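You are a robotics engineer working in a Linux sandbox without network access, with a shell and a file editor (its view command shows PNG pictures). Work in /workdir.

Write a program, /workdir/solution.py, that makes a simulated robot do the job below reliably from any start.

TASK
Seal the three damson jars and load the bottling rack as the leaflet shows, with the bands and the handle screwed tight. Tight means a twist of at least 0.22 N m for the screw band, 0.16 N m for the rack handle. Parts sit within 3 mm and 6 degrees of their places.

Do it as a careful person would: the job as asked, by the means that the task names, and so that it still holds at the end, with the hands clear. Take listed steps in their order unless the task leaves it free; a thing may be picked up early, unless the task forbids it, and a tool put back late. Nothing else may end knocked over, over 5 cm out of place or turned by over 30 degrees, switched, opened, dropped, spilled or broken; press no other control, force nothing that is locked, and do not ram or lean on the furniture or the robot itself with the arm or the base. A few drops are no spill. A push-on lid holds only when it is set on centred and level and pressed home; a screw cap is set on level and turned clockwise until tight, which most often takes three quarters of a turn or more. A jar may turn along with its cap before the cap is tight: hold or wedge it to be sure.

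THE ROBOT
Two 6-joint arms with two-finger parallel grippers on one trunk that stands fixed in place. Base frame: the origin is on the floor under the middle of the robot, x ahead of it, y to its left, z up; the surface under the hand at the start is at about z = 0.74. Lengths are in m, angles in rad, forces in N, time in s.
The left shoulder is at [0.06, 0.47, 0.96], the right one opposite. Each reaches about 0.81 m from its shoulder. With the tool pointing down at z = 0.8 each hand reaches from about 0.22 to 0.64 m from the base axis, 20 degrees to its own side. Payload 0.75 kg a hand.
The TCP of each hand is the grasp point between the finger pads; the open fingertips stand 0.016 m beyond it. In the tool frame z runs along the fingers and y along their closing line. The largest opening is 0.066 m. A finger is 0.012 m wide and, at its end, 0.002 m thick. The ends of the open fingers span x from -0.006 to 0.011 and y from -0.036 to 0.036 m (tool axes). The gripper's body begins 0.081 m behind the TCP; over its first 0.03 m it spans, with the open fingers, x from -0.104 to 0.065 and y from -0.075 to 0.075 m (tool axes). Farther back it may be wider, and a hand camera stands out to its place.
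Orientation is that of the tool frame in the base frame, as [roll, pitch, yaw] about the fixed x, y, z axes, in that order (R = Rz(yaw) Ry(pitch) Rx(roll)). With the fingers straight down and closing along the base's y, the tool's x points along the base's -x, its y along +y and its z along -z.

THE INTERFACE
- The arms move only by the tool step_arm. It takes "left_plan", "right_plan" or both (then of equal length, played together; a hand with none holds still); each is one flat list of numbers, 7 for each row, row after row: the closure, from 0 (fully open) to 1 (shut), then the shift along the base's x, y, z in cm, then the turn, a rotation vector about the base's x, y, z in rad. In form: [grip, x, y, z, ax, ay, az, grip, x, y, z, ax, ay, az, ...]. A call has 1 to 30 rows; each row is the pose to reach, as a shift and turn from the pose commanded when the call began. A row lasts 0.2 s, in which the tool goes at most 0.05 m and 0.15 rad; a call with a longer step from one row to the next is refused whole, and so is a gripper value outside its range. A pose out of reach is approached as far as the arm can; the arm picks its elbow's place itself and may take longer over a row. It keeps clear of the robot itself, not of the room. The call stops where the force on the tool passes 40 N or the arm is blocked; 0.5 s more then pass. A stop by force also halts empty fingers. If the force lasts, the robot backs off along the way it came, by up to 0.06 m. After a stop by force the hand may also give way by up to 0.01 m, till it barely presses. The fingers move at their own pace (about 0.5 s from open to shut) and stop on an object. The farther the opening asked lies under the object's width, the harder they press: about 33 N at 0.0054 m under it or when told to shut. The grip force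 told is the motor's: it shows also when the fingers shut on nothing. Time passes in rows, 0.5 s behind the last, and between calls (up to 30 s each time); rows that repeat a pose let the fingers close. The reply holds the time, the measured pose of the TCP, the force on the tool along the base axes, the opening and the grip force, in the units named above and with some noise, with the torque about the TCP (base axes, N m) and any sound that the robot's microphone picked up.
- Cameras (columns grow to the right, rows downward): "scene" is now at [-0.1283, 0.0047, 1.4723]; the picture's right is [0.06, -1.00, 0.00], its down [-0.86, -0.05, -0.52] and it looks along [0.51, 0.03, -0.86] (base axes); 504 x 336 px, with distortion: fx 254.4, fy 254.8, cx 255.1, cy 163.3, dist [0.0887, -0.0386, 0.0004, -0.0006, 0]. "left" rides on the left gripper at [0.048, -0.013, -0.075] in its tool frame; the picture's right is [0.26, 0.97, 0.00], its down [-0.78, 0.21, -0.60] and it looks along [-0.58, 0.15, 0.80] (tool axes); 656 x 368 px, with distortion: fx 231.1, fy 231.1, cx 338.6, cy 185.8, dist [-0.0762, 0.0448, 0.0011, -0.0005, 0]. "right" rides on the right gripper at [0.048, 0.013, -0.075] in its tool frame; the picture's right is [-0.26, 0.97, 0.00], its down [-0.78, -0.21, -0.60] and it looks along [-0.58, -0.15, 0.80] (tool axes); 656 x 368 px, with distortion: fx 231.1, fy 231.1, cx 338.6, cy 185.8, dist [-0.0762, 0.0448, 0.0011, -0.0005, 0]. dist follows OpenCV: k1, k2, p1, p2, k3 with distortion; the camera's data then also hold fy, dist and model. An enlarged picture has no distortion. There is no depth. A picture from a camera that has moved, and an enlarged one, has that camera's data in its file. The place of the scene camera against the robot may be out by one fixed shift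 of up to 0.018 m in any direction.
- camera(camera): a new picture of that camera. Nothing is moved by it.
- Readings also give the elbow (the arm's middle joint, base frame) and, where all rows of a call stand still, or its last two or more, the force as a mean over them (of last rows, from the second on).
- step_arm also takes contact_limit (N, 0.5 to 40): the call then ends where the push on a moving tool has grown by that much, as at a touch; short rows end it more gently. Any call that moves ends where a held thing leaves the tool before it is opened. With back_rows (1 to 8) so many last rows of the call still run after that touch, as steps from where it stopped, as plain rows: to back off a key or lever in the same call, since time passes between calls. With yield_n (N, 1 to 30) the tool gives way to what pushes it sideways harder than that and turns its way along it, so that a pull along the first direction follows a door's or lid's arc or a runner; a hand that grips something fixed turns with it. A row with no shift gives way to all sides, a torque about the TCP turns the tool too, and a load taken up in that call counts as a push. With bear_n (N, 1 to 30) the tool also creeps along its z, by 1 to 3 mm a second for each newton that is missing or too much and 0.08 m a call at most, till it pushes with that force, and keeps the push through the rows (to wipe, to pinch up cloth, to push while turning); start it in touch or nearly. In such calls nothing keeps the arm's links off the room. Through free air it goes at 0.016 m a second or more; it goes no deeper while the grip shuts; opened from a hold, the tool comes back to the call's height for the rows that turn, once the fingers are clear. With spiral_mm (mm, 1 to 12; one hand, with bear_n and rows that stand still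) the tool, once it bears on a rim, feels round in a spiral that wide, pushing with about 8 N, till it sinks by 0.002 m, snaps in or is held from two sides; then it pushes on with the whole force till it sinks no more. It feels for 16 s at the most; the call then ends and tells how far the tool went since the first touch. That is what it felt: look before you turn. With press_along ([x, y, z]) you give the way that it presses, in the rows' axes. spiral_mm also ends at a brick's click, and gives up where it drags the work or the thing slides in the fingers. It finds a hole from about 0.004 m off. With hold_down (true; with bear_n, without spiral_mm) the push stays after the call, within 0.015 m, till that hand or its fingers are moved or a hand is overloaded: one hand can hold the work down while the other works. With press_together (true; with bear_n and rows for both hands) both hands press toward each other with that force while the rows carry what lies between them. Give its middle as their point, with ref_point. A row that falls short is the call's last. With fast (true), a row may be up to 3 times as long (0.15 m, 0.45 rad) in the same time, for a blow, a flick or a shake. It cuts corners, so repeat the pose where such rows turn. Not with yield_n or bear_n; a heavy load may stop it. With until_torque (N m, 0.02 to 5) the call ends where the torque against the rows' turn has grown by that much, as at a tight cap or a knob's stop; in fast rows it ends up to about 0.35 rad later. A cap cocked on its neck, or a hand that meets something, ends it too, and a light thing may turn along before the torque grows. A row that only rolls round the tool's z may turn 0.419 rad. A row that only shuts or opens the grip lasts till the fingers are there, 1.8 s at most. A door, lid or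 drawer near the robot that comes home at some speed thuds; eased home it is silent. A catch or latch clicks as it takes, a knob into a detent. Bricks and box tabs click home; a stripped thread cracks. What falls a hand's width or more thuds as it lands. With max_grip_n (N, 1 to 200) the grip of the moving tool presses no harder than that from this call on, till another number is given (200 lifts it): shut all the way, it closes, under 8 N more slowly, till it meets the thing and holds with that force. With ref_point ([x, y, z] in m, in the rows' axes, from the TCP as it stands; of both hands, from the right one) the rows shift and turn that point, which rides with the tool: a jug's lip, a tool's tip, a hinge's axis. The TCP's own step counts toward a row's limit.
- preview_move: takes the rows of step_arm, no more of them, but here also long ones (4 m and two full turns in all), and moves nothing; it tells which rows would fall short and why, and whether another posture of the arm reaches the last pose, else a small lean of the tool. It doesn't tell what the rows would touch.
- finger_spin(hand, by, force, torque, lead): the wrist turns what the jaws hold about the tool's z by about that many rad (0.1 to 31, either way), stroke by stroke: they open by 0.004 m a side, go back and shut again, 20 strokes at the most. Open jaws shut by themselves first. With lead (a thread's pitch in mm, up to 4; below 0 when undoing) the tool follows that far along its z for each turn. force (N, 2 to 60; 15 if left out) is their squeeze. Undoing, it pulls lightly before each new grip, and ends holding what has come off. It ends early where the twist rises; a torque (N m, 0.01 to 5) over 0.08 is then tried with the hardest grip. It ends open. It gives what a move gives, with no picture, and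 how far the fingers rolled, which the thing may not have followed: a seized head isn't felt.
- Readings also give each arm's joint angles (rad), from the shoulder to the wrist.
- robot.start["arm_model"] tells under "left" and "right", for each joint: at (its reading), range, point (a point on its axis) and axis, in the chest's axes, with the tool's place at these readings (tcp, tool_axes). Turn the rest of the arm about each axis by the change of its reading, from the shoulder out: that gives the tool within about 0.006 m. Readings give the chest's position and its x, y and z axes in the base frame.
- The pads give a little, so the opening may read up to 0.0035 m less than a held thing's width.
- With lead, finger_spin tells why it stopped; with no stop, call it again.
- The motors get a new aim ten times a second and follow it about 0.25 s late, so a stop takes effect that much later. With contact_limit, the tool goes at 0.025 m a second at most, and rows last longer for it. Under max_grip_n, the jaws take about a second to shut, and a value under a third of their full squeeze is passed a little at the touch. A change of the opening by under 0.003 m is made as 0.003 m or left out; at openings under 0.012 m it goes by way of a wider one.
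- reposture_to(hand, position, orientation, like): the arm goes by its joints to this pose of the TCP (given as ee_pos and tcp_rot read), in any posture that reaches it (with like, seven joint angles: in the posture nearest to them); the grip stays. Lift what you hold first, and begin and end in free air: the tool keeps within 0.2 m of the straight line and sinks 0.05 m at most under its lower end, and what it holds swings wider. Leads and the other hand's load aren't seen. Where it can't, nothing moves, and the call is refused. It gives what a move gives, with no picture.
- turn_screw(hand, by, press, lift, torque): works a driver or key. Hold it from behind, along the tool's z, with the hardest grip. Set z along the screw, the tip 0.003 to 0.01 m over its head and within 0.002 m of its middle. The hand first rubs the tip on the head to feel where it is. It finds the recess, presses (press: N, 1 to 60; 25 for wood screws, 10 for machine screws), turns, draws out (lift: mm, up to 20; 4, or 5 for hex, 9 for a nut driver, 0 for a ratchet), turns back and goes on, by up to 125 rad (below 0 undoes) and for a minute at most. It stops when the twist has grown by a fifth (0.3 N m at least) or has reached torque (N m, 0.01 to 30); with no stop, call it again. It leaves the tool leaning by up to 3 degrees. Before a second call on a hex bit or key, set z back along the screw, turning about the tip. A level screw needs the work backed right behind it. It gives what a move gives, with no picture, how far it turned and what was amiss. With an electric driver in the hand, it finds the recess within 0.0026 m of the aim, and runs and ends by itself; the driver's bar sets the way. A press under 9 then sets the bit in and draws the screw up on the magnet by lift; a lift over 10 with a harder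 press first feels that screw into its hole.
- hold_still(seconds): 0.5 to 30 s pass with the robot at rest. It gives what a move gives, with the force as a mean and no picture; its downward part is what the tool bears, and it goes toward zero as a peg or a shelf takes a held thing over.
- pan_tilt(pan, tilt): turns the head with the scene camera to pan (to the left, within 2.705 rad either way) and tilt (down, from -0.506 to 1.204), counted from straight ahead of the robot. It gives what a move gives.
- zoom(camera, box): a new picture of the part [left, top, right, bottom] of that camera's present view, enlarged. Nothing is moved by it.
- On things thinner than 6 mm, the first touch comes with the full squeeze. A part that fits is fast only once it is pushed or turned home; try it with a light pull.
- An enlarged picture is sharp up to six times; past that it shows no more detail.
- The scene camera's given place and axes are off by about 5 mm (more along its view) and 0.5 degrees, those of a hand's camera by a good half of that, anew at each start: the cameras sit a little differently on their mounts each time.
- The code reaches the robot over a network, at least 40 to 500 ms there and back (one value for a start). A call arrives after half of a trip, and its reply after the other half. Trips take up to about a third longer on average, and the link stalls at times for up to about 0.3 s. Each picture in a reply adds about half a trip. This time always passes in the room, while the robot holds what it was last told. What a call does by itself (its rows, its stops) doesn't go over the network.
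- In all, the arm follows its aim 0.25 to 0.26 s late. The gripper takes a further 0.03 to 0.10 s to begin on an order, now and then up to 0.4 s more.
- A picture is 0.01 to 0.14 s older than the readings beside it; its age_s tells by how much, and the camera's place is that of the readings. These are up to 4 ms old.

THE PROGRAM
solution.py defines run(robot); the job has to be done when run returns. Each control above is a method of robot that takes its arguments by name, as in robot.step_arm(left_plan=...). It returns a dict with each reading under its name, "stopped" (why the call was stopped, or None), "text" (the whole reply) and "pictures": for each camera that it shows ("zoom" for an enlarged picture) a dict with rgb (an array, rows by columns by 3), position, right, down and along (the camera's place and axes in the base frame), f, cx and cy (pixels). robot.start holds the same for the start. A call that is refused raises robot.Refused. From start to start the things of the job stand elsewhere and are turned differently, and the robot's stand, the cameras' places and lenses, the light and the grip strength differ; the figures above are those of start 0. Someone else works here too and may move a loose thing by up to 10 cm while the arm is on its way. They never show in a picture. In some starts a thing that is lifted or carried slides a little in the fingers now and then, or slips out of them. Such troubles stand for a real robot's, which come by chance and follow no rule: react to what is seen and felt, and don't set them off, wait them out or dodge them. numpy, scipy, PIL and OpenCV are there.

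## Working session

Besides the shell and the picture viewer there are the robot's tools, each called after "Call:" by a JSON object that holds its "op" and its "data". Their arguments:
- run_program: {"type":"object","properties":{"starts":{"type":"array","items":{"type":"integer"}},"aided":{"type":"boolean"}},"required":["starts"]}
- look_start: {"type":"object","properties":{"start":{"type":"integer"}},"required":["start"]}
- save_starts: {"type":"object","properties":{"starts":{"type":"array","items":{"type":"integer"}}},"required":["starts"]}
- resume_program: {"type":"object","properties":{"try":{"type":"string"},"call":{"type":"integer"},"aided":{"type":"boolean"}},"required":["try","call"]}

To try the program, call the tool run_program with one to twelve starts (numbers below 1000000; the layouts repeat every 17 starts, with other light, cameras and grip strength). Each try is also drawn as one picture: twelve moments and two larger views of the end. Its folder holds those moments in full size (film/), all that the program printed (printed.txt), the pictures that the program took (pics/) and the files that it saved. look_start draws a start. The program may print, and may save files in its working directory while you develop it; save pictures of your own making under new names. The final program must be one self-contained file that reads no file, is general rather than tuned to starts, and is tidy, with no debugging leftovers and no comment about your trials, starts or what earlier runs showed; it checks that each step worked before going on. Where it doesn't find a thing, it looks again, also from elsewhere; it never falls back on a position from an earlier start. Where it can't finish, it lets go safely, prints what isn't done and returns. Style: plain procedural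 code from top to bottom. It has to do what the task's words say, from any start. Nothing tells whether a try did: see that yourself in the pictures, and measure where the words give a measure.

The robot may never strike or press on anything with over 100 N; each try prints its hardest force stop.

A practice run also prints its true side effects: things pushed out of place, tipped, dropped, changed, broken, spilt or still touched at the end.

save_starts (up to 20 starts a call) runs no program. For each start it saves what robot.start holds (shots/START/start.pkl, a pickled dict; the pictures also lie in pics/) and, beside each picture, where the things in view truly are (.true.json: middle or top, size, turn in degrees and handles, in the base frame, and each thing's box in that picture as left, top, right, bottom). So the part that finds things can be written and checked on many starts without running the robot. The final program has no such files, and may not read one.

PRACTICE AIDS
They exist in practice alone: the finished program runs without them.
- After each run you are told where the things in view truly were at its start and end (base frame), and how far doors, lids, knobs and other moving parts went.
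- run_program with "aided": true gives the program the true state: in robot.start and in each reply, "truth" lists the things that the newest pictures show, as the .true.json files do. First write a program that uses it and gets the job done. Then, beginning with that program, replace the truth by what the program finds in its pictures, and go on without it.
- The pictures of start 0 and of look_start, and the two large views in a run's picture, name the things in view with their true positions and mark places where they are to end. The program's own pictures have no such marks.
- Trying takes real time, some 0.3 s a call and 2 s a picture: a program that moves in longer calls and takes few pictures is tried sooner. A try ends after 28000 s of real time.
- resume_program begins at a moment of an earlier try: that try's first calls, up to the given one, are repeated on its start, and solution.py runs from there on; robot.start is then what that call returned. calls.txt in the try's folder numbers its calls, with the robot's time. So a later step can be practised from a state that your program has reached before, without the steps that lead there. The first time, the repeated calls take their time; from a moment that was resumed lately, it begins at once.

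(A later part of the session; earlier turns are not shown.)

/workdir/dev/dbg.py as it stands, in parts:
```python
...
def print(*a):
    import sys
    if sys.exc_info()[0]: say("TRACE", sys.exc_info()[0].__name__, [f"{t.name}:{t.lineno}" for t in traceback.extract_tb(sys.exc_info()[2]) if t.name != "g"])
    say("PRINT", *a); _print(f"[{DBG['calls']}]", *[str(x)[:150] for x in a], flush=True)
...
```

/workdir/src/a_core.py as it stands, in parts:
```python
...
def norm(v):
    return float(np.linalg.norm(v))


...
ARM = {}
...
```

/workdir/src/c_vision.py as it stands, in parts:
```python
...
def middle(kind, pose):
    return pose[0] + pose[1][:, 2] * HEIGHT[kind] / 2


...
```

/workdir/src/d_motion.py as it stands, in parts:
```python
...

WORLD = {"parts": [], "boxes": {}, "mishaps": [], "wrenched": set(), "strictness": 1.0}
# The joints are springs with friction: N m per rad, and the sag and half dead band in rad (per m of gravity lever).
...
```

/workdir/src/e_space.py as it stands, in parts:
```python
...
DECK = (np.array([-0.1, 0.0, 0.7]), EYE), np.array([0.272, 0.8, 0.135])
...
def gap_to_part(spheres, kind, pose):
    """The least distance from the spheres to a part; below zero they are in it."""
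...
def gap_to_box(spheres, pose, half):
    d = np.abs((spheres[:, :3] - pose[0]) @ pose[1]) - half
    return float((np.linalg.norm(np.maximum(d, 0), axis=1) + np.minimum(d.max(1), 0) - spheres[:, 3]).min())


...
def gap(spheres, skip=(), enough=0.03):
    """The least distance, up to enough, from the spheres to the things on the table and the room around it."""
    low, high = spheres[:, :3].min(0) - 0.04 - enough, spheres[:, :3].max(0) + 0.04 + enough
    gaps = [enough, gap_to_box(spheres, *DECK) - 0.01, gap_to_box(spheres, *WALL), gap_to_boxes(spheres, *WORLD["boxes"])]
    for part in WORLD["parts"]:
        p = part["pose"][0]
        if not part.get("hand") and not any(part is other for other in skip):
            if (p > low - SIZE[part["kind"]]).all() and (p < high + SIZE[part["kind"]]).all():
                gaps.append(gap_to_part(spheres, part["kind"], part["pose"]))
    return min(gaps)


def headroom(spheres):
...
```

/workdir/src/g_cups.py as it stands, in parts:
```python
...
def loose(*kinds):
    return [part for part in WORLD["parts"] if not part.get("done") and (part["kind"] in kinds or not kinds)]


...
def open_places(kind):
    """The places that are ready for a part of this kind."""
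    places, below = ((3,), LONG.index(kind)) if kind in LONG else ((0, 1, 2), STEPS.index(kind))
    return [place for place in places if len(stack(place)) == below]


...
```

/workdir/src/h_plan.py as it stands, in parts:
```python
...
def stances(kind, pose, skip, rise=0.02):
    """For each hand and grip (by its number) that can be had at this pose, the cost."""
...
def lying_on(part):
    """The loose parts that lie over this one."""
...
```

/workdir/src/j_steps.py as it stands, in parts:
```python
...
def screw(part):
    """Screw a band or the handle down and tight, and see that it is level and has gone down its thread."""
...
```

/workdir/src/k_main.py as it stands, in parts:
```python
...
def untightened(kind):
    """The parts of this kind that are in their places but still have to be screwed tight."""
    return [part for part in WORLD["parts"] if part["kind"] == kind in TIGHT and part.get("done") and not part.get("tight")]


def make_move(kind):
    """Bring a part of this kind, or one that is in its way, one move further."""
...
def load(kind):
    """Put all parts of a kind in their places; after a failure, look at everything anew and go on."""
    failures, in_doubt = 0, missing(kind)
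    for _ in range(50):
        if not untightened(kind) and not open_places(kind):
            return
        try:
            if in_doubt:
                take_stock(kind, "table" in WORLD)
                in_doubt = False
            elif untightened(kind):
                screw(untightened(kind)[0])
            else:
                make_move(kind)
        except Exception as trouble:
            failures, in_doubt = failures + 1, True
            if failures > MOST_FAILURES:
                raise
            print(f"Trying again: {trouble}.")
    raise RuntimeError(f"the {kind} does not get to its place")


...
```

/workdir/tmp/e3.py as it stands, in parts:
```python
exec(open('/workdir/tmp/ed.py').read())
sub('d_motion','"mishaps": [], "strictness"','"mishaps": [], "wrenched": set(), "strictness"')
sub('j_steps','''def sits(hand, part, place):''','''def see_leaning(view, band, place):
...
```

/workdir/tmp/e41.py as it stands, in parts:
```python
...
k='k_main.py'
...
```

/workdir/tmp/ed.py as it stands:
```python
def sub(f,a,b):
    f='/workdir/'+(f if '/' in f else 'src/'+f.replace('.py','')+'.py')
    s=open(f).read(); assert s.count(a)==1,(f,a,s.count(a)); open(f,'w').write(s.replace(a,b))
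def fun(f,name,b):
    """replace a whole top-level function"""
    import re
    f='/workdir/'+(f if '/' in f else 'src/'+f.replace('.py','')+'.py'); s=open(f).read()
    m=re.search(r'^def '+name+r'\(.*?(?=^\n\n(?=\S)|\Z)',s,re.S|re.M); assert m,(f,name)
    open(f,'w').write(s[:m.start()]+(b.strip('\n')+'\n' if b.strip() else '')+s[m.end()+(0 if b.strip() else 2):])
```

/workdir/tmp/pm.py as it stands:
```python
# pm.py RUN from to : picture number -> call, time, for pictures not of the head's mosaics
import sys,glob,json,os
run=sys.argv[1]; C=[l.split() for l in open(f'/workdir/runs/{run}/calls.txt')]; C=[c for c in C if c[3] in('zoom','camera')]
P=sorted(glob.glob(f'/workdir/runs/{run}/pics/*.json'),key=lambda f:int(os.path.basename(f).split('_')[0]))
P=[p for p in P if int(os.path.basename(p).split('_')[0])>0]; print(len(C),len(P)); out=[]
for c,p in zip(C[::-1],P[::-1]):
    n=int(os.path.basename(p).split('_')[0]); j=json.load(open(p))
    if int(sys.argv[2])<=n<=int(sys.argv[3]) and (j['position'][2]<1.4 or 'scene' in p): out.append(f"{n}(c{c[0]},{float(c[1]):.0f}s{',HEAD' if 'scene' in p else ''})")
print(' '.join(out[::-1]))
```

Call:
{"op": "run_program", "data": {"starts": [211,212,213,214,215,216,217,219]}}

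```text
start 211: the program ran to its end; ended at 2179 s after 1071 calls; force stops 0; side effects: none; picture: runs/047_start211/film.png
truly, at the start (base frame, m): bottling rack middle [0.444, 0.119, 0.757], turned 91.0 degrees; damson jar middle [0.615, 0.222, 0.786], turned 53.0 degrees; rubber ring middle [0.43, -0.049, 0.759], turned -87.0 degrees; glass lid middle [0.292, -0.106, 0.745], turned 147.0 degrees; damson jar middle [0.453, 0.567, 0.786], turned -3.0 degrees; rubber ring middle [0.435, -0.134, 0.759], turned -87.0 degrees; glass lid middle [0.434, -0.368, 0.745], turned -85.0 degrees; damson jar middle [0.482, 0.44, 0.786], turned 81.0 degrees; rubber ring middle [0.44, -0.219, 0.759], turned -87.0 degrees; glass lid middle [0.65, -0.284, 0.745], turned -12.0 degrees; bottling thermometer middle [0.558, -0.072, 0.762], turned 142.0 degrees; screw band middle [0.397, 0.482, 0.751], turned 173.0 degrees; screw band middle [0.312, 0.296, 0.751], turned 19.0 degrees; screw band middle [0.595, 0.478, 0.751], turned -83.0 degrees; rack handle middle [0.653, -0.113, 0.756], turned 25.0 degrees; ring rest middle [0.435, -0.134, 0.749], turned -87.0 degrees
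truly, at the end (base frame, m): bottling rack middle [0.443, 0.119, 0.757], turned 90.0 degrees; damson jar middle [0.478, 0.062, 0.79], turned 42.0 degrees; rubber ring middle [0.476, 0.178, 0.829], turned -48.0 degrees; glass lid middle [0.476, 0.178, 0.836], turned -157.0 degrees; damson jar middle [0.378, 0.119, 0.79], turned -74.0 degrees; rubber ring middle [0.478, 0.062, 0.829], turned -148.0 degrees; glass lid middle [0.478, 0.063, 0.836], turned 56.0 degrees; damson jar middle [0.476, 0.178, 0.79], turned 17.0 degrees; rubber ring middle [0.378, 0.118, 0.829], turned 21.0 degrees; glass lid middle [0.378, 0.119, 0.836], turned -5.0 degrees; bottling thermometer middle [0.444, 0.119, 0.859], turned 174.0 degrees; screw band middle [0.378, 0.119, 0.831], turned 22.0 degrees; screw band middle [0.478, 0.062, 0.831], turned 17.0 degrees; screw band middle [0.476, 0.178, 0.831], turned 133.0 degrees; rack handle middle [0.443, 0.119, 0.828], turned 155.0 degrees
The rack is loaded. Twists felt (N m): handle 0.36, band 0.46, band 0.58, band 0.43.

start 212: the program ran to its end; ended at 2220 s after 1117 calls; force stops 0; side effects: none; picture: runs/047_start212/film.png
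truly, at the start (base frame, m): bottling rack middle [0.373, -0.029, 0.757], turned -96.0 degrees; damson jar middle [0.578, 0.202, 0.786], turned 71.0 degrees; rubber ring middle [0.509, -0.22, 0.759], turned -90.0 degrees; glass lid middle [0.386, -0.336, 0.745], turned 178.0 degrees; damson jar middle [0.371, 0.208, 0.786], turned -15.0 degrees; rubber ring middle [0.509, -0.305, 0.759], turned -90.0 degrees; glass lid middle [0.284, -0.206, 0.745], turned -162.0 degrees; damson jar middle [0.644, 0.058, 0.786], turned 86.0 degrees; rubber ring middle [0.51, -0.39, 0.759], turned -90.0 degrees; glass lid middle [0.704, -0.369, 0.745], turned -108.0 degrees; bottling thermometer middle [0.382, -0.315, 0.758], turned 20.0 degrees; screw band middle [0.337, 0.332, 0.751], turned 166.0 degrees; screw band middle [0.516, 0.328, 0.751], turned -114.0 degrees; screw band middle [0.48, 0.23, 0.751], turned -50.0 degrees; rack handle middle [0.536, 0.087, 0.756], turned -109.0 degrees; ring rest middle [0.509, -0.305, 0.749], turned -90.0 degrees
truly, at the end (base frame, m): bottling rack middle [0.371, -0.031, 0.757], turned -97.0 degrees; damson jar middle [0.332, -0.085, 0.79], turned 8.0 degrees; rubber ring middle [0.436, -0.04, 0.829], turned -122.0 degrees; glass lid middle [0.436, -0.039, 0.836], turned 88.0 degrees; damson jar middle [0.345, 0.029, 0.79], turned -87.0 degrees; rubber ring middle [0.346, 0.029, 0.829], turned -116.0 degrees; glass lid middle [0.332, -0.085, 0.836], turned -153.0 degrees; damson jar middle [0.436, -0.04, 0.79], turned 57.0 degrees; rubber ring middle [0.332, -0.085, 0.829], turned -94.0 degrees; glass lid middle [0.346, 0.029, 0.836], turned -90.0 degrees; bottling thermometer middle [0.371, -0.03, 0.859], turned -169.0 degrees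; screw band middle [0.436, -0.04, 0.831], turned -96.0 degrees; screw band middle [0.332, -0.085, 0.831], turned 19.0 degrees; screw band middle [0.345, 0.029, 0.831], turned 105.0 degrees; rack handle middle [0.371, -0.031, 0.828], turned 144.0 degrees; ring rest middle [0.509, -0.305, 0.749], turned -90.0 degrees
Trying again: the right arm was stopped: stopped in row 9 (right hand): the held thing left the tool; the commanded pose is now the measured one.
Trying again: the right arm was stopped: stopped in row 9 (right hand): the held thing left the tool; the commanded pose is now the measured one.
The rack is loaded. Twists felt (N m): handle 0.41, band 0.45, band 0.46, band 0.43.

start 213: the program ran to its end; ended at 3006 s after 1428 calls; force stops 0; side effects: none; picture: runs/047_start213/film.png
truly, at the start (base frame, m): bottling rack middle [0.449, 0.02, 0.757], turned -91.0 degrees; damson jar middle [0.553, 0.204, 0.786], turned -48.0 degrees; rubber ring middle [0.482, -0.229, 0.759], turned -88.0 degrees; glass lid middle [0.302, -0.362, 0.745], turned 124.0 degrees; damson jar middle [0.438, 0.334, 0.786], turned -65.0 degrees; rubber ring middle [0.484, -0.314, 0.759], turned -88.0 degrees; glass lid middle [0.724, -0.266, 0.745], turned -39.0 degrees; damson jar middle [0.351, 0.179, 0.786], turned -90.0 degrees; rubber ring middle [0.513, -0.385, 0.765], turned -77.0 degrees; glass lid middle [0.328, -0.246, 0.745], turned 34.0 degrees; bottling thermometer middle [0.436, -0.407, 0.793], turned 43.0 degrees; screw band middle [0.56, 0.339, 0.751], turned 72.0 degrees; screw band middle [0.491, 0.477, 0.751], turned -109.0 degrees; screw band middle [0.44, 0.187, 0.751], turned -121.0 degrees; rack handle middle [0.559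, -0.397, 0.756], turned -155.0 degrees; ring rest middle [0.484, -0.314, 0.749], turned -88.0 degrees
truly, at the end (base frame, m): bottling rack middle [0.453, -0.006, 0.757], turned -91.0 degrees; damson jar middle [0.519, -0.006, 0.79], turned -7.0 degrees; glass lid middle [0.422, 0.052, 0.836], turned -56.0 degrees; damson jar middle [0.419, -0.062, 0.79], turned -31.0 degrees; glass lid middle [0.519, -0.006, 0.836], turned -10.0 degrees; damson jar middle [0.422, 0.052, 0.79], turned -165.0 degrees; glass lid middle [0.419, -0.062, 0.836], turned 131.0 degrees; bottling thermometer middle [0.453, -0.005, 0.859], turned -179.0 degrees; screw band middle [0.419, -0.062, 0.831], turned -39.0 degrees; screw band middle [0.519, -0.006, 0.831], turned -160.0 degrees; screw band middle [0.422, 0.052, 0.831], turned 39.0 degrees; rack handle middle [0.453, -0.006, 0.828], turned -164.0 degrees; ring rest middle [0.484, -0.314, 0.749], turned -88.0 degrees
Trying again: the lid is not where it was.
Trying again: the left arm was stopped: stopped in row 4 (left hand): the held thing left the tool; the commanded pose is now the measured one.
Trying again: the band is not where it was.
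The rack is loaded. Twists felt (N m): handle 0.36, band 0.42, band 0.48, band 0.43.

start 214: the program ran to its end; ended at 1910 s after 1025 calls; force stops 0; side effects: none; picture: runs/047_start214/film.png
truly, at the start (base frame, m): bottling rack middle [0.351, 0.141, 0.757], turned -91.0 degrees; damson jar middle [0.27, 0.305, 0.786], turned -128.0 degrees; rubber ring middle [0.355, -0.051, 0.759], turned -90.0 degrees; glass lid middle [0.261, -0.078, 0.745], turned -132.0 degrees; damson jar middle [0.538, 0.171, 0.786], turned 25.0 degrees; rubber ring middle [0.354, -0.136, 0.759], turned -90.0 degrees; glass lid middle [0.65, -0.128, 0.745], turned -58.0 degrees; damson jar middle [0.285, 0.456, 0.786], turned -89.0 degrees; rubber ring middle [0.354, -0.221, 0.759], turned -90.0 degrees; glass lid middle [0.312, -0.379, 0.745], turned -99.0 degrees; bottling thermometer middle [0.563, 0.061, 0.762], turned -155.0 degrees; screw band middle [0.26, 0.585, 0.751], turned -161.0 degrees; screw band middle [0.39, 0.507, 0.751], turned -36.0 degrees; screw band middle [0.4, 0.364, 0.751], turned -74.0 degrees; rack handle middle [0.43, -0.265, 0.756], turned 163.0 degrees; ring rest middle [0.354, -0.136, 0.749], turned -90.0 degrees
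truly, at the end (base frame, m): bottling rack middle [0.346, 0.144, 0.757], turned -91.0 degrees; damson jar middle [0.314, 0.201, 0.79], turned -121.0 degrees; rubber ring middle [0.411, 0.143, 0.829], turned -28.0 degrees; glass lid middle [0.313, 0.202, 0.836], turned 11.0 degrees; damson jar middle [0.411, 0.143, 0.79], turned 16.0 degrees; rubber ring middle [0.313, 0.201, 0.829], turned 69.0 degrees; glass lid middle [0.412, 0.142, 0.836], turned -32.0 degrees; damson jar middle [0.312, 0.088, 0.79], turned -143.0 degrees; rubber ring middle [0.313, 0.087, 0.829], turned 85.0 degrees; glass lid middle [0.311, 0.088, 0.836], turned -168.0 degrees; bottling thermometer middle [0.346, 0.144, 0.859], turned 147.0 degrees; screw band middle [0.411, 0.143, 0.831], turned -119.0 degrees; screw band middle [0.312, 0.088, 0.831], turned 145.0 degrees; screw band middle [0.314, 0.201, 0.831], turned 155.0 degrees; rack handle middle [0.346, 0.144, 0.828], turned 55.0 degrees
Trying again: the lid does not sit right.
The rack is loaded. Twists felt (N m): handle 0.40, band 0.42, band 0.47, band 0.46.

start 215: the program ran to its end; ended at 2123 s after 1130 calls; force stops 0; side effects: none; picture: runs/047_start215/film.png
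truly, at the start (base frame, m): bottling rack middle [0.387, 0.113, 0.757], turned -93.0 degrees; damson jar middle [0.601, 0.181, 0.786], turned -32.0 degrees; rubber ring middle [0.451, -0.088, 0.759], turned -93.0 degrees; glass lid middle [0.29, -0.067, 0.745], turned 9.0 degrees; damson jar middle [0.451, 0.433, 0.786], turned 66.0 degrees; rubber ring middle [0.447, -0.173, 0.759], turned -93.0 degrees; glass lid middle [0.349, -0.16, 0.745], turned -85.0 degrees; damson jar middle [0.286, 0.551, 0.786], turned -101.0 degrees; rubber ring middle [0.442, -0.258, 0.759], turned -93.0 degrees; glass lid middle [0.335, -0.283, 0.745], turned -41.0 degrees; bottling thermometer middle [0.534, -0.06, 0.755], turned -34.0 degrees; screw band middle [0.48, 0.559, 0.751], turned -130.0 degrees; screw band middle [0.36, 0.321, 0.751], turned 135.0 degrees; screw band middle [0.517, 0.322, 0.751], turned 132.0 degrees; rack handle middle [0.628, 0.092, 0.756], turned 152.0 degrees; ring rest middle [0.447, -0.173, 0.749], turned -93.0 degrees
truly, at the end (base frame, m): bottling rack middle [0.387, 0.114, 0.757], turned -93.0 degrees; damson jar middle [0.452, 0.11, 0.79], turned -98.0 degrees; rubber ring middle [0.358, 0.171, 0.829], turned -170.0 degrees; glass lid middle [0.452, 0.11, 0.836], turned 13.0 degrees; damson jar middle [0.358, 0.172, 0.79], turned 37.0 degrees; rubber ring middle [0.352, 0.06, 0.829], turned -87.0 degrees; glass lid middle [0.358, 0.172, 0.836], turned -164.0 degrees; damson jar middle [0.352, 0.059, 0.79], turned -169.0 degrees; rubber ring middle [0.452, 0.11, 0.829], turned -1.0 degrees; glass lid middle [0.352, 0.06, 0.836], turned -125.0 degrees; bottling thermometer middle [0.387, 0.114, 0.859], turned 70.0 degrees; screw band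 middle [0.358, 0.172, 0.831], turned 70.0 degrees; screw band middle [0.452, 0.11, 0.831], turned 121.0 degrees; screw band middle [0.352, 0.059, 0.831], turned -5.0 degrees; rack handle middle [0.387, 0.114, 0.828], turned -16.0 degrees
Trying again: the jaws have missed the jar.
The rack is loaded. Twists felt (N m): handle 0.36, band 0.44, band 0.44, band 0.53.

start 216: the program ran to its end; ended at 2469 s after 1182 calls; force stops 0; side effects: none; picture: runs/047_start216/film.png
truly, at the start (base frame, m): bottling rack middle [0.341, -0.078, 0.757], turned -91.0 degrees; damson jar middle [0.23, 0.104, 0.786], turned 105.0 degrees; rubber ring middle [0.395, -0.267, 0.759], turned -90.0 degrees; glass lid middle [0.284, -0.242, 0.745], turned 9.0 degrees; damson jar middle [0.24, 0.254, 0.786], turned -120.0 degrees; rubber ring middle [0.393, -0.352, 0.76], turned -87.0 degrees; glass lid middle [0.286, -0.34, 0.745], turned 135.0 degrees; damson jar middle [0.425, 0.352, 0.786], turned 40.0 degrees; rubber ring middle [0.394, -0.437, 0.759], turned -90.0 degrees; glass lid middle [0.233, -0.515, 0.745], turned -170.0 degrees; bottling thermometer middle [0.444, -0.353, 0.762], turned -98.0 degrees; screw band middle [0.527, 0.115, 0.751], turned 43.0 degrees; screw band middle [0.327, 0.397, 0.751], turned -103.0 degrees; screw band middle [0.514, -0.049, 0.751], turned -78.0 degrees; rack handle middle [0.347, -0.366, 0.768], turned -107.0 degrees; ring rest middle [0.394, -0.352, 0.749], turned -90.0 degrees
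truly, at the end (base frame, m): bottling rack middle [0.34, -0.081, 0.757], turned -92.0 degrees; damson jar middle [0.305, -0.136, 0.79], turned 149.0 degrees; rubber ring middle [0.305, -0.136, 0.829], turned -149.0 degrees; glass lid middle [0.31, -0.023, 0.836], turned -84.0 degrees; damson jar middle [0.31, -0.023, 0.79], turned 148.0 degrees; rubber ring middle [0.404, -0.084, 0.829], turned -78.0 degrees; glass lid middle [0.305, -0.136, 0.836], turned 148.0 degrees; damson jar middle [0.405, -0.084, 0.79], turned -98.0 degrees; glass lid middle [0.405, -0.084, 0.836], turned -12.0 degrees; bottling thermometer middle [0.341, -0.082, 0.859], turned 56.0 degrees; screw band middle [0.405, -0.084, 0.831], turned -105.0 degrees; screw band middle [0.31, -0.023, 0.831], turned -25.0 degrees; screw band middle [0.305, -0.136, 0.831], turned 170.0 degrees; rack handle middle [0.34, -0.081, 0.828], turned -16.0 degrees; ring rest middle [0.394, -0.352, 0.749], turned -91.0 degrees; peg block middle [0.52, -0.328, 0.775], turned -93.0 degrees
Trying again: the jaws have missed the jar.
Trying again: the right arm was stopped: out of reach.
Trying again: the handle is not where it was.
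The rack is loaded. Twists felt (N m): band 0.48, band 0.47, band 0.47, handle 0.38.

start 217: the program ran to its end; ended at 565 s after 432 calls; force stops 0; side effects: none; picture: runs/047_start217/film.png
truly, at the start (base frame, m): bottling rack middle [0.385, -0.037, 0.757], turned -109.0 degrees; damson jar middle [0.454, 0.173, 0.786], turned -43.0 degrees; rubber ring middle [0.484, -0.277, 0.759], turned -102.0 degrees; glass lid middle [0.73, -0.419, 0.745], turned -94.0 degrees; damson jar middle [0.493, 0.368, 0.786], turned 145.0 degrees; rubber ring middle [0.418, -0.324, 0.765], turned -80.0 degrees; glass lid middle [0.691, -0.328, 0.745], turned -54.0 degrees; damson jar middle [0.405, 0.289, 0.786], turned 91.0 degrees; rubber ring middle [0.449, -0.443, 0.759], turned -102.0 degrees; glass lid middle [0.305, -0.231, 0.745], turned -32.0 degrees; bottling thermometer middle [0.414, -0.284, 0.752], turned 63.0 degrees; screw band middle [0.637, 0.089, 0.751], turned 45.0 degrees; screw band middle [0.353, 0.194, 0.751], turned 34.0 degrees; screw band middle [0.596, -0.002, 0.751], turned 84.0 degrees; rack handle middle [0.611, -0.113, 0.756], turned -178.0 degrees; ring rest middle [0.466, -0.36, 0.749], turned -102.0 degrees
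truly, at the end (base frame, m): bottling rack middle [0.385, -0.037, 0.757], turned -109.0 degrees; damson jar middle [0.374, 0.027, 0.79], turned -58.0 degrees; rubber ring middle [0.337, -0.082, 0.829], turned -86.0 degrees; glass lid middle [0.73, -0.419, 0.745], turned -94.0 degrees; damson jar middle [0.336, -0.081, 0.79], turned 161.0 degrees; rubber ring middle [0.418, -0.324, 0.765], turned -80.0 degrees; glass lid middle [0.691, -0.328, 0.745], turned -54.0 degrees; damson jar middle [0.449, -0.06, 0.79], turned -44.0 degrees; rubber ring middle [0.449, -0.06, 0.829], turned -104.0 degrees; glass lid middle [0.305, -0.231, 0.745], turned -32.0 degrees; bottling thermometer middle [0.414, -0.284, 0.752], turned 63.0 degrees; screw band middle [0.637, 0.089, 0.751], turned 45.0 degrees; screw band middle [0.353, 0.194, 0.751], turned 34.0 degrees; screw band middle [0.596, -0.002, 0.751], turned 84.0 degrees; rack handle middle [0.611, -0.113, 0.756], turned -178.0 degrees; ring rest middle [0.466, -0.36, 0.749], turned -102.0 degrees
Trying again: the thermometer cannot be reached.
Trying again: the thermometer cannot be reached.
Trying again: the thermometer cannot be reached.
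Trying again: the thermometer cannot be reached.
Trying again: the thermometer cannot be reached.
Trying again: the thermometer cannot be reached.
Trying again: the thermometer cannot be reached.
Trying again: the thermometer cannot be reached.
Trying again: the thermometer cannot be reached.
Trying again: the thermometer cannot be reached.
Giving up: the thermometer cannot be reached. Not done: ring, lid, band, handle, thermometer.

start 219: the program ran to its end; ended at 2142 s after 1065 calls; force stops 0; side effects: none; picture: runs/047_start219/film.png
truly, at the start (base frame, m): bottling rack middle [0.331, 0.103, 0.757], turned 0.0 degrees; damson jar middle [0.364, 0.29, 0.786], turned -175.0 degrees; rubber ring middle [0.393, -0.074, 0.76], turned -88.0 degrees; glass lid middle [0.24, -0.261, 0.745], turned -149.0 degrees; damson jar middle [0.514, 0.4, 0.786], turned -20.0 degrees; rubber ring middle [0.386, -0.16, 0.759], turned -90.0 degrees; glass lid middle [0.553, 0.073, 0.745], turned 17.0 degrees; damson jar middle [0.231, 0.41, 0.786], turned -64.0 degrees; rubber ring middle [0.385, -0.245, 0.759], turned -90.0 degrees; glass lid middle [0.342, -0.375, 0.745], turned -100.0 degrees; bottling thermometer middle [0.256, -0.172, 0.789], turned 82.0 degrees; screw band middle [0.276, 0.627, 0.751], turned -118.0 degrees; screw band middle [0.397, 0.385, 0.751], turned 94.0 degrees; screw band middle [0.555, 0.221, 0.751], turned -136.0 degrees; rack handle middle [0.343, -0.1, 0.765], turned -106.0 degrees; ring rest middle [0.386, -0.16, 0.749], turned -90.0 degrees
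truly, at the end (base frame, m): bottling rack middle [0.328, 0.107, 0.757], turned -1.0 degrees; damson jar middle [0.27, 0.073, 0.79], turned 154.0 degrees; glass lid middle [0.384, 0.073, 0.836], turned 98.0 degrees; damson jar middle [0.384, 0.073, 0.79], turned -72.0 degrees; rubber ring middle [0.384, 0.073, 0.829], turned -160.0 degrees; glass lid middle [0.329, 0.171, 0.836], turned 61.0 degrees; damson jar middle [0.329, 0.172, 0.79], turned -95.0 degrees; rubber ring middle [0.27, 0.073, 0.829], turned -156.0 degrees; glass lid middle [0.27, 0.072, 0.836], turned -150.0 degrees; bottling thermometer middle [0.328, 0.106, 0.859], turned 170.0 degrees; screw band middle [0.27, 0.073, 0.831], turned 19.0 degrees; screw band middle [0.329, 0.172, 0.831], turned -51.0 degrees; screw band middle [0.384, 0.073, 0.831], turned 109.0 degrees; rack handle middle [0.328, 0.107, 0.828], turned -16.0 degrees; ring rest middle [0.385, -0.16, 0.749], turned -91.0 degrees
The rack is loaded. Twists felt (N m): handle 0.41, band 0.49, band 0.46, band 0.44.
```

```bash
cd /workdir; ls runs/047_start217/pics | grep png | wc -l; python3 tmp/pm.py 047_start217 0 130 | head -40; cat tmp/mont.py
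```

```text
293
290 290
7(c6,10s,HEAD) 28(c26,22s) 31(c28,28s) 35(c31,38s) 39(c34,48s) 42(c36,55s) 44(c38,59s) 47(c40,63s) 53(c44,76s) 56(c46,84s) 60(c49,94s) 63(c51,100s) 65(c53,105s) 68(c55,112s) 72(c58,122s) 76(c61,132s,HEAD) 95(c80,135s,HEAD) 116(c100,149s) 118(c102,156s) 121(c104,171s) 123(c106,175s) 126(c108,193s) 128(c110,199s)
# mont.py RUN cols width id,id,...  -> tmp/a.png
import sys,glob,cv2,numpy as np
run,cols,w=sys.argv[1],int(sys.argv[2]),int(sys.argv[3]); T=[]
for i in sys.argv[4].split(','):
    f=glob.glob(f'/workdir/runs/{run}/pics/{int(i):03d}_*.png')[0]; im=cv2.imread(f); im=cv2.resize(im,(w,w*368//656),interpolation=cv2.INTER_AREA)
    cv2.putText(im,i,(4,16),0,0.55,(0,255,255),2); T.append(im)
T+=[0*T[0]]*(-len(T)%cols)
cv2.imwrite('/workdir/tmp/a.png',np.vstack([np.hstack(T[i:i+cols]) for i in range(0,len(T),cols)]))
```

View /workdir/runs/047_start217/film.png

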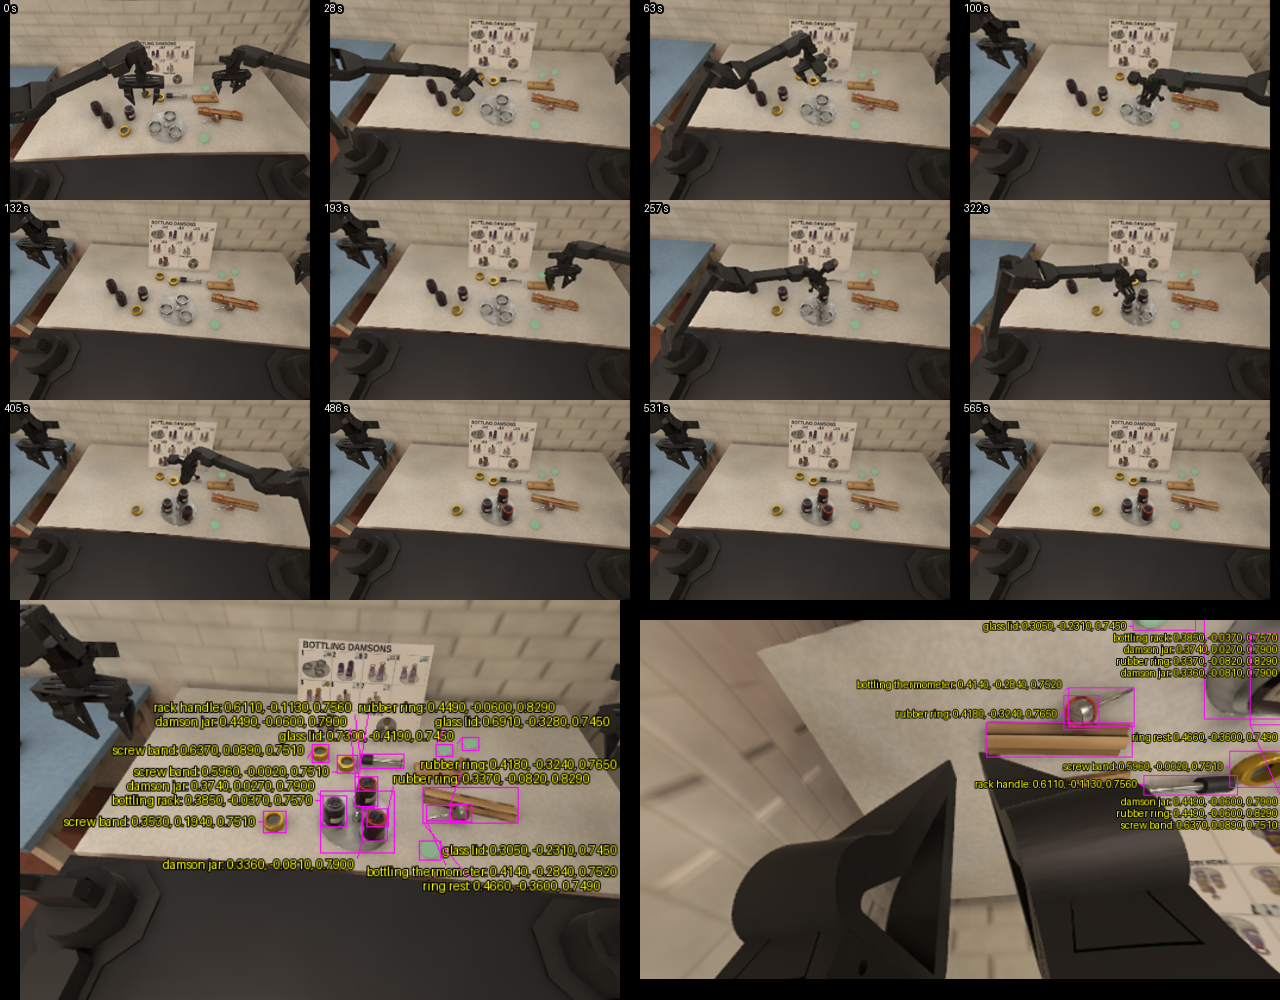

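```bash
cd /workdir && python3 tmp/mont.py 047_start217 3 520 116,118,121,123,126,128; python3 tmp/pm.py 047_start217 128 200 | head; grep -n "^def viewpoints" -A22 src/f_look.py; grep -n "^def hand_view" -A22 src/f_look.py; cat src/g_cups.py
```

```text
290 290
128(c110,199s) 133(c114,225s) 135(c116,226s) 145(c124,244s) 147(c126,246s) 168(c145,276s) 172(c148,288s) 174(c150,290s) 181(c157,302s) 184(c159,304s) 196(c170,322s) 199(c173,334s)
80:def viewpoints(hand, target, distance, height, tries=200):
81-    """Joint angles from which a hand's camera sees the target at this distance, the gripper staying this high."""
82-    random, found, spheres = np.random.default_rng(0), [], tool_spheres(hand)
83-    outward = np.arctan2(*(target - SHOULDER[hand])[1::-1])
84-    for veer, lean, spin in random.uniform([-0.7, -0.5, -1.6], [0.7, 0.8, 1.6], (tries, 3)):
85-        R = rz(outward + veer) @ ry(-lean) @ rz(spin) @ DOWN
86-        q = joints_for(hand, (target - R @ (distance * SIGHT + ARM[hand]["mount"][0]), R), 0.06)
87-        if q is not None:
88-            around = arm_spheres(hand, q, spheres)
89-            if headroom(around) > height and gap(around) > 0.025:
90-                found.append(q)
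91-    return found
92-
93-
94-def rack_sighting(hand, view, search):
95-    """The rack's pose in the camera's frame, with the weights (a 6 by 6 root of information) of its errors; or None."""
96-    fit = align([view], [("rack", WORLD["rack"]["pose"])], [0.03] * 3 + [0.08] * 3, search, reach=0.003,
97-                roll=0.1 if search > 0.02 else 0.0)
98-    if fit["good"] < 0.4 or fit["count"] < 80:
99-        return None
100-    axes = np.kron(np.eye(2), view["pose"][1])
101-    scatter = np.linalg.inv(axes.T @ fit["info"] @ axes + np.eye(6)) + np.diag([0.0003 ** 2] * 3 + [0.002 ** 2] * 3)
102-    return hand, view["q"], compose(invert(view["pose"]), fit["pose"]), np.linalg.cholesky(np.linalg.inv(scatter)).T
8:def hand_view(hand, points=None):
9-    """A picture from a hand's camera, enlarged to the points if any, with the camera's true pose and the fingers masked."""
10-    arm = ARM[hand]
11-    if points is None:
12-        view = read_view(order("camera", camera=hand)["pictures"][hand])
13-    else:
14-        box = zoom_box(dict(arm["lens"], pose=camera_pose(hand, arm["q"])), points)
15-        view = read_view(order("zoom", camera=hand, box=box)["pictures"]["zoom"])
16-    q = inverse(hand, compose(view["pose"], invert(arm["mount"])))
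17-    arm["q"] = view["q"] = q if q is not None and np.abs(q - arm["q"]).max() < 0.05 else arm["q"]
18-    view.update(pose=camera_pose(hand, view["q"]), tool=tool_pose(hand, view["q"]), hand=hand)
19-    mask_fingers(view, arm["width"])
20-    return view
21-
22-
23-def zoom_box(lens, points):
24-    """The part of a camera's picture, of the same proportions, that holds the points."""
25-    whole = np.array(lens["rgb"].shape[1::-1], float)
26-    pixels = np.clip(project(lens, points), 0, whole)
27-    half = whole / 2 * np.clip((np.ptp(pixels, axis=0) / whole).max(), 0.2, 1)
28-    centre = np.clip((pixels.min(0) + pixels.max(0)) / 2, half, whole - half)
29-    return np.r_[centre - half, centre + half].round().tolist()
30-


# ---------------------------------------------------------------- the places in the rack

STEPS = ("jar", "ring", "lid", "band", "handle", "thermometer")
FLAT = ("ring", "lid", "band")
LONG = ("handle", "thermometer")
PLACES = CUPS + [np.zeros(3)]
# What a part sits on, how high over that part's foot, how deep it goes over or into it, and how far it screws down.
BASE = {"jar": "rack", "ring": "jar", "lid": "ring", "band": "lid", "handle": "rack", "thermometer": "handle"}
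SEAT = {"jar": 0.004, "ring": 0.084, "lid": 0.0028, "band": -0.0062, "handle": 0.024, "thermometer": 0.05}
DEPTH = {"jar": 0.022, "ring": 0.008, "lid": 0.0055, "band": 0.017, "handle": 0.01, "thermometer": 0.085}
THREAD = {"band": 0.0048, "handle": 0.0035}


def loose(*kinds):
    return [part for part in WORLD["parts"] if not part.get("done") and (part["kind"] in kinds or not kinds)]


def stack(place):
    """The parts that are in a cup (0, 1, 2) or on the stud (3), from the bottom up."""
    return sorted((part for part in WORLD["parts"] if part.get("place") == place), key=lambda part: STEPS.index(part["kind"]))


def open_places(kind):
    """The places that are ready for a part of this kind."""
    places, below = ((3,), LONG.index(kind)) if kind in LONG else ((0, 1, 2), STEPS.index(kind))
    return [place for place in places if len(stack(place)) == below]


def base_of(kind, place):
    return WORLD["rack"] if BASE[kind] == "rack" else next(part for part in stack(place) if part["kind"] == BASE[kind])


def seat_of(kind, place):
    """The pose in which a part is put in a place."""
    p, R = base_of(kind, place)["pose"]
    return p + R @ (SEAT[kind] * UP + (PLACES[place] if BASE[kind] == "rack" else 0)), EYE


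def levelled(pose):
    return np.r_[pose[0][:2], TABLE], rz(np.arctan2(pose[1][1, 0], pose[1][0, 0]))


def move_rack(pose):
    """Take the rack to have this pose, and all that is in it to be in its place."""
    WORLD["rack"]["pose"] = pose
    for place in range(len(PLACES)):
        for part in stack(place):
            sunk = THREAD[part["kind"]] if part.get("tight") else 0.0
            part["pose"] = seat_of(part["kind"], place)[0] - sunk * UP, pose[1]


def forget(part):
    WORLD["parts"] = [other for other in WORLD["parts"] if other is not part]


def others_than(*skip):
    """Kind and pose of the parts that are not in a hand, but for these."""
    return [(part["kind"], part["pose"]) for part in WORLD["parts"]
            if not part.get("hand") and not any(part is other for other in skip)]
```

View /workdir/tmp/a.png

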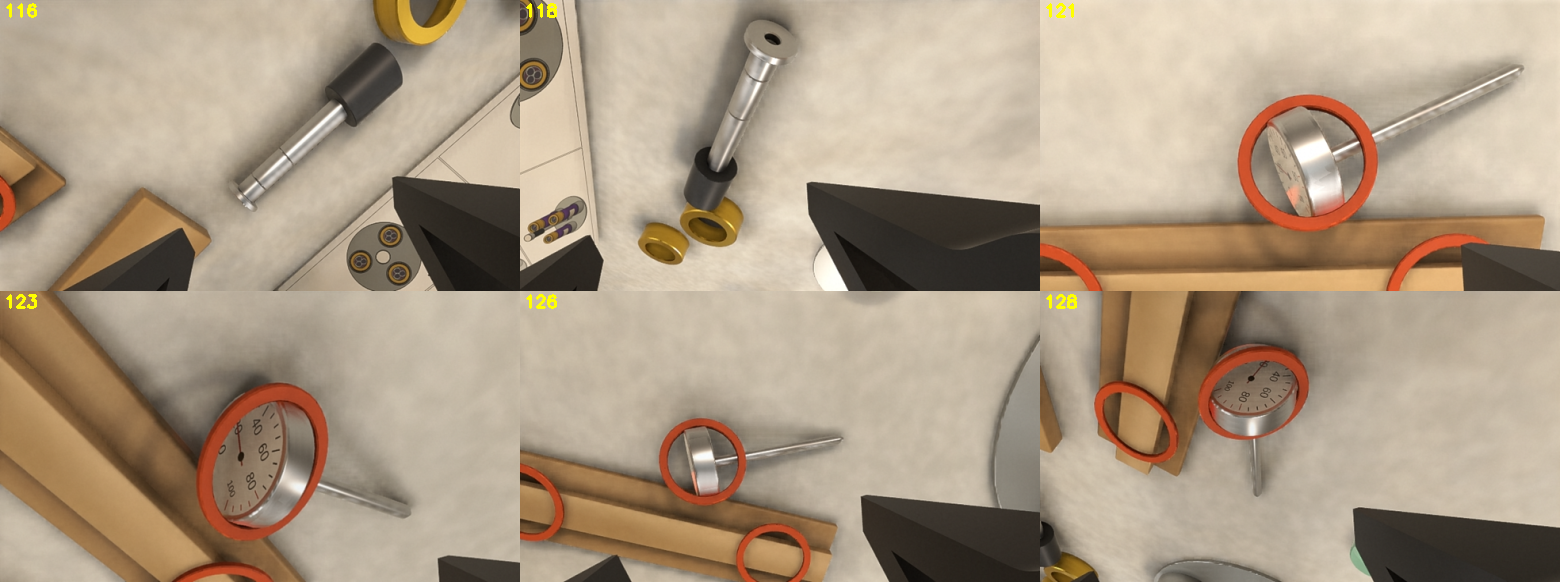

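```bash
cd /workdir && for d in runs/0[34]*_start*; do s=${d##*start}; [ $((s%17)) = 13 ] && [ -f $d/debug.txt ] && echo $d $(grep -m3 "PLAN ring" $d/debug.txt | tail -1 | cut -c1-140); done; python3 - <<'EOF'
exec(open('/workdir/tmp/ed.py').read())
sub('e_space','gaps.append(gap_to_part(spheres, part["kind"], part["pose"]))','gaps.append(gap_to_part(spheres, part["kind"], part["pose"]) + (0 if part.get("done") else WORLD["nudge"]))')
sub('d_motion','"strictness": 1.0}','"strictness": 1.0, "nudge": 0.0}')
EOF
cat > tmp/r7.py <<'EOF'
exec(open('/workdir/dev/vis.py').read())
import re
for run in sys.argv[1:]:
    n=[int(re.match(r'\[(\d+)',l)[1]) for l in open(f'runs/{run}/debug.txt') if 'PLAN ring' in l][0]
    arm,world,_=pickle.load(open(f'runs/{run}/snap_{n}.pkl','rb')); ARM.update(arm); WORLD.update(world,nudge=0)
    th=loose('thermometer')[0]; ring=min(loose('ring'),key=lambda r:norm(r['pose'][0]-middle('thermometer',th['pose'])))
    print(run,'ring',ring['pose'][0]*1e3,ring['pose'][1][:,2],'th',th['pose'][0]*1e3,th['pose'][1][:,2],'on ring',[p['kind'] for p in lying_on(ring)],'on th',[p['kind'] for p in lying_on(th)])
    for nudge in (0,.002,.004,.008):
        WORLD['nudge']=nudge; S=stances('ring',ring['pose'],[ring]); print('  ',nudge,len(S),sorted((round(c,1),k[0][0],k[1]) for k,c in S.items())[:5])
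EOF
python3 tmp/r7.py $(cd runs; for d in 0[34]*_start*; do s=${d##*start}; [ $((s%17)) = 13 ] && grep -q "PLAN ring" $d/debug.txt 2>/dev/null && echo $d; done | tail -4)
```

```text
runs/036_start132 [262] PLAN ring [481, -281, 759] tilt 0 err [-0.3, -0.5, 0.2] t0 right lean 0 w 0.005 -> 1
runs/040_start183 [257] PLAN ring [481, -281, 759] tilt 0 err [0.2, -0.5, 0.2] t0 right lean 0 w 0.005 -> 1
runs/042_start200 [264] PLAN ring [448, -448, 759] tilt 0 err [1.6, -1.0, 0.2] t0 right lean 12 w 0.005 -> 1
036_start132 ring [ 414.75 -326.63  764.4 ] [-0.47  0.1   0.88] th [ 401.36 -239.5   743.72] [ 0.17 -0.97  0.19] on ring [] on th ['ring']
   0 1 [(np.float64(2.3), 'r', 5)]
   0.002 20 [(np.float64(1.5), 'r', 5), (np.float64(1.6), 'r', 3), (np.float64(1.7), 'r', 7), (np.float64(1.8), 'r', 13), (np.float64(1.8), 'r', 15)]
   0.004 20 [(np.float64(1.0), 'r', 5), (np.float64(1.1), 'r', 3), (np.float64(1.2), 'r', 7), (np.float64(1.2), 'r', 13), (np.float64(1.2), 'r', 15)]
   0.008 20 [(np.float64(0.6), 'r', 3), (np.float64(0.6), 'r', 5), (np.float64(0.6), 'r', 13), (np.float64(0.6), 'r', 15), (np.float64(0.7), 'r', 7)]
040_start183 ring [ 415.03 -326.84  764.42] [-0.5   0.1   0.86] th [ 401.87 -239.72  740.51] [ 0.16 -0.96  0.22] on ring [] on th ['ring']
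   0 8 [(np.float64(1.9), 'r', 5), (np.float64(2.1), 'r', 7), (np.float64(2.2), 'r', 3), (np.float64(2.3), 'r', 9), (np.float64(3.0), 'r', 16)]
   0.002 20 [(np.float64(1.3), 'r', 5), (np.float64(1.4), 'r', 3), (np.float64(1.4), 'r', 7), (np.float64(1.6), 'r', 9), (np.float64(1.7), 'r', 13)]
   0.004 20 [(np.float64(0.9), 'r', 5), (np.float64(1.0), 'r', 3), (np.float64(1.0), 'r', 7), (np.float64(1.2), 'r', 9), (np.float64(1.2), 'r', 13)]
   0.008 20 [(np.float64(0.5), 'r', 3), (np.float64(0.5), 'r', 5), (np.float64(0.6), 'r', 7), (np.float64(0.6), 'r', 13), (np.float64(0.7), 'r', 15)]
042_start200 ring [ 413.94 -326.44  765.29] [-0.47  0.1   0.88] th [ 396.63 -240.68  743.21] [ 0.18 -0.96  0.21] on ring [] on th ['ring']
   0 1 [(np.float64(4.0), 'r', 3)]
   0.002 20 [(np.float64(1.8), 'r', 5), (np.float64(1.8), 'r', 13), (np.float64(1.9), 'r', 7), (np.float64(1.9), 'r', 15), (np.float64(1.9), 'r', 17)]
   0.004 20 [(np.float64(1.2), 'r', 5), (np.float64(1.2), 'r', 13), (np.float64(1.2), 'r', 15), (np.float64(1.3), 'r', 3), (np.float64(1.3), 'r', 7)]
   0.008 20 [(np.float64(0.6), 'r', 3), (np.float64(0.6), 'r', 5), (np.float64(0.6), 'r', 13), (np.float64(0.6), 'r', 15), (np.float64(0.7), 'r', 7)]
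```

```bash
cd /workdir && python3 - <<'EOF'
exec(open('/workdir/tmp/ed.py').read())
import re
sub('e_space','gaps.append(gap_to_part(spheres, part["kind"], part["pose"]) + (0 if part.get("done") else WORLD["nudge"]))','gaps.append(gap_to_part(spheres, part["kind"], part["pose"]))')
sub('e_space','''    return min(gaps)

''','''    return min(enough, min(gaps) + WORLD["grazing"])


def no_room(text):
    """The error for a step that finds no room; till a step works, the hands may graze things by a little more."""
    WORLD["grazing"] = min(0.006, WORLD["grazing"] + 0.002)
    return RuntimeError(text)

''')
sub('e_space','gaps = [enough, gap_to_box(spheres, *DECK)','gaps = [gap_to_box(spheres, *DECK)')
sub('d_motion','"nudge": 0.0}','"grazing": 0.0}')
for f in ('e_space','h_plan','i_hands','j_steps'):
    s=open(f'src/{f}.py').read()
    s,n=re.subn(r'raise RuntimeError\((f?"[^\n]*(cannot be put aside|cannot be reached|no way is found|has no room there|cannot be turned|cannot be tightened|no free way|cannot get over|cannot be centred|cannot be taken))',r'raise no_room(\1',s)
    open(f'src/{f}.py','w').write(s); print(f,n)
sub('k_main','''            elif untightened(kind):
                screw(untightened(kind)[0])
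            else:
                make_move(kind)
''','''            if untightened(kind):
                screw(untightened(kind)[0])
            elif open_places(kind):
                make_move(kind)
            WORLD["grazing"] = 0.0
''')
EOF
sed -n 40,68p src/k_main.py; grep -n "raise " src/*.py | grep -v no_room | cut -c1-150; for s in 213 216 215 214; do grep -n -i "stopped\|reach" runs/047_start$s/calls.txt | head -3 | cut -c1-200; done; head -3 runs/047_start213/calls.txt | cut -c1-200
```

```text
e_space 1
h_plan 3
i_hands 2
j_steps 4


def load(kind):
    """Put all parts of a kind in their places; after a failure, look at everything anew and go on."""
    failures, in_doubt = 0, missing(kind)
    for _ in range(50):
        if not untightened(kind) and not open_places(kind):
            return
        try:
            if in_doubt:
                take_stock(kind, "table" in WORLD)
                in_doubt = False
            if untightened(kind):
                screw(untightened(kind)[0])
            elif open_places(kind):
                make_move(kind)
            WORLD["grazing"] = 0.0
        except Exception as trouble:
            failures, in_doubt = failures + 1, True
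            if failures > MOST_FAILURES:
                raise
            print(f"Trying again: {trouble}.")
    raise RuntimeError(f"the {kind} does not get to its place")


def finish_safely():
    """Put down what is still held and take the hands out of the way."""
    for _ in range(4):
        try:
src/d_motion.py:37:        raise RuntimeError(f"{name} was refused: {refusal}") from None
src/d_motion.py:83:            raise RuntimeError(f"the {hand} arm was stopped: {reply['stopped'] or 'out of reach'}")
src/d_motion.py:114:        raise RuntimeError(f"the {hand} arm has not got where it was sent")
src/d_motion.py:129:    raise RuntimeError(f"the {hand} arm cannot reach there")
src/f_look.py:76:        raise RuntimeError(f"the {hand} fingers are not seen")
src/f_look.py:155:        raise RuntimeError(f"the {hand} camera does not find the rack")
src/g_find.py:336:    raise RuntimeError("the rack is not found")
src/g_find.py:350:        raise RuntimeError("the head does not see the rack where the hands did")
src/h_plan.py:259:        raise RuntimeError(f"no {kind} is found")
src/i_hands.py:117:                raise RuntimeError(f"the {kind} is not where it was")
src/i_hands.py:122:    raise RuntimeError(f"the fingers do not get round the {kind}")
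src/i_hands.py:132:        raise RuntimeError(f"the jaws have missed the {part['kind']}")
src/i_hands.py:192:        raise RuntimeError(f"the {part['kind']} has slipped")
src/i_hands.py:194:        raise RuntimeError(f"the {part['kind']} is not in the fingers as it was")
src/i_hands.py:238:        raise RuntimeError(f"the {part['kind']} has not stayed where it was put")
src/j_steps.py:41:        raise RuntimeError(f"the {base['kind']} is not where it was")
src/j_steps.py:50:        raise RuntimeError(f"the {kind} cannot be put in as it lies in the fingers")
src/j_steps.py:115:        raise RuntimeError(f"the {kind} is not seen in its place")
src/j_steps.py:143:    """Take a jar that has stuck leaning in its cup by its band, raise it off the rim and stand it up; gives the hand."""
src/j_steps.py:190:        raise RuntimeError(f"the {kind} does not go into its place")
src/j_steps.py:193:        raise RuntimeError(f"the {kind} does not sit right")
src/j_steps.py:334:                raise RuntimeError(f"the {kind} sits askew")
src/j_steps.py:338:    raise RuntimeError(f"the {kind} does not get tight")
src/k_main.py:62:    raise RuntimeError(f"the {kind} does not get to its place")
1 0.9 s reposture_to
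2 1.9 s reposture_to
3 3.4 s pan_tilt
```

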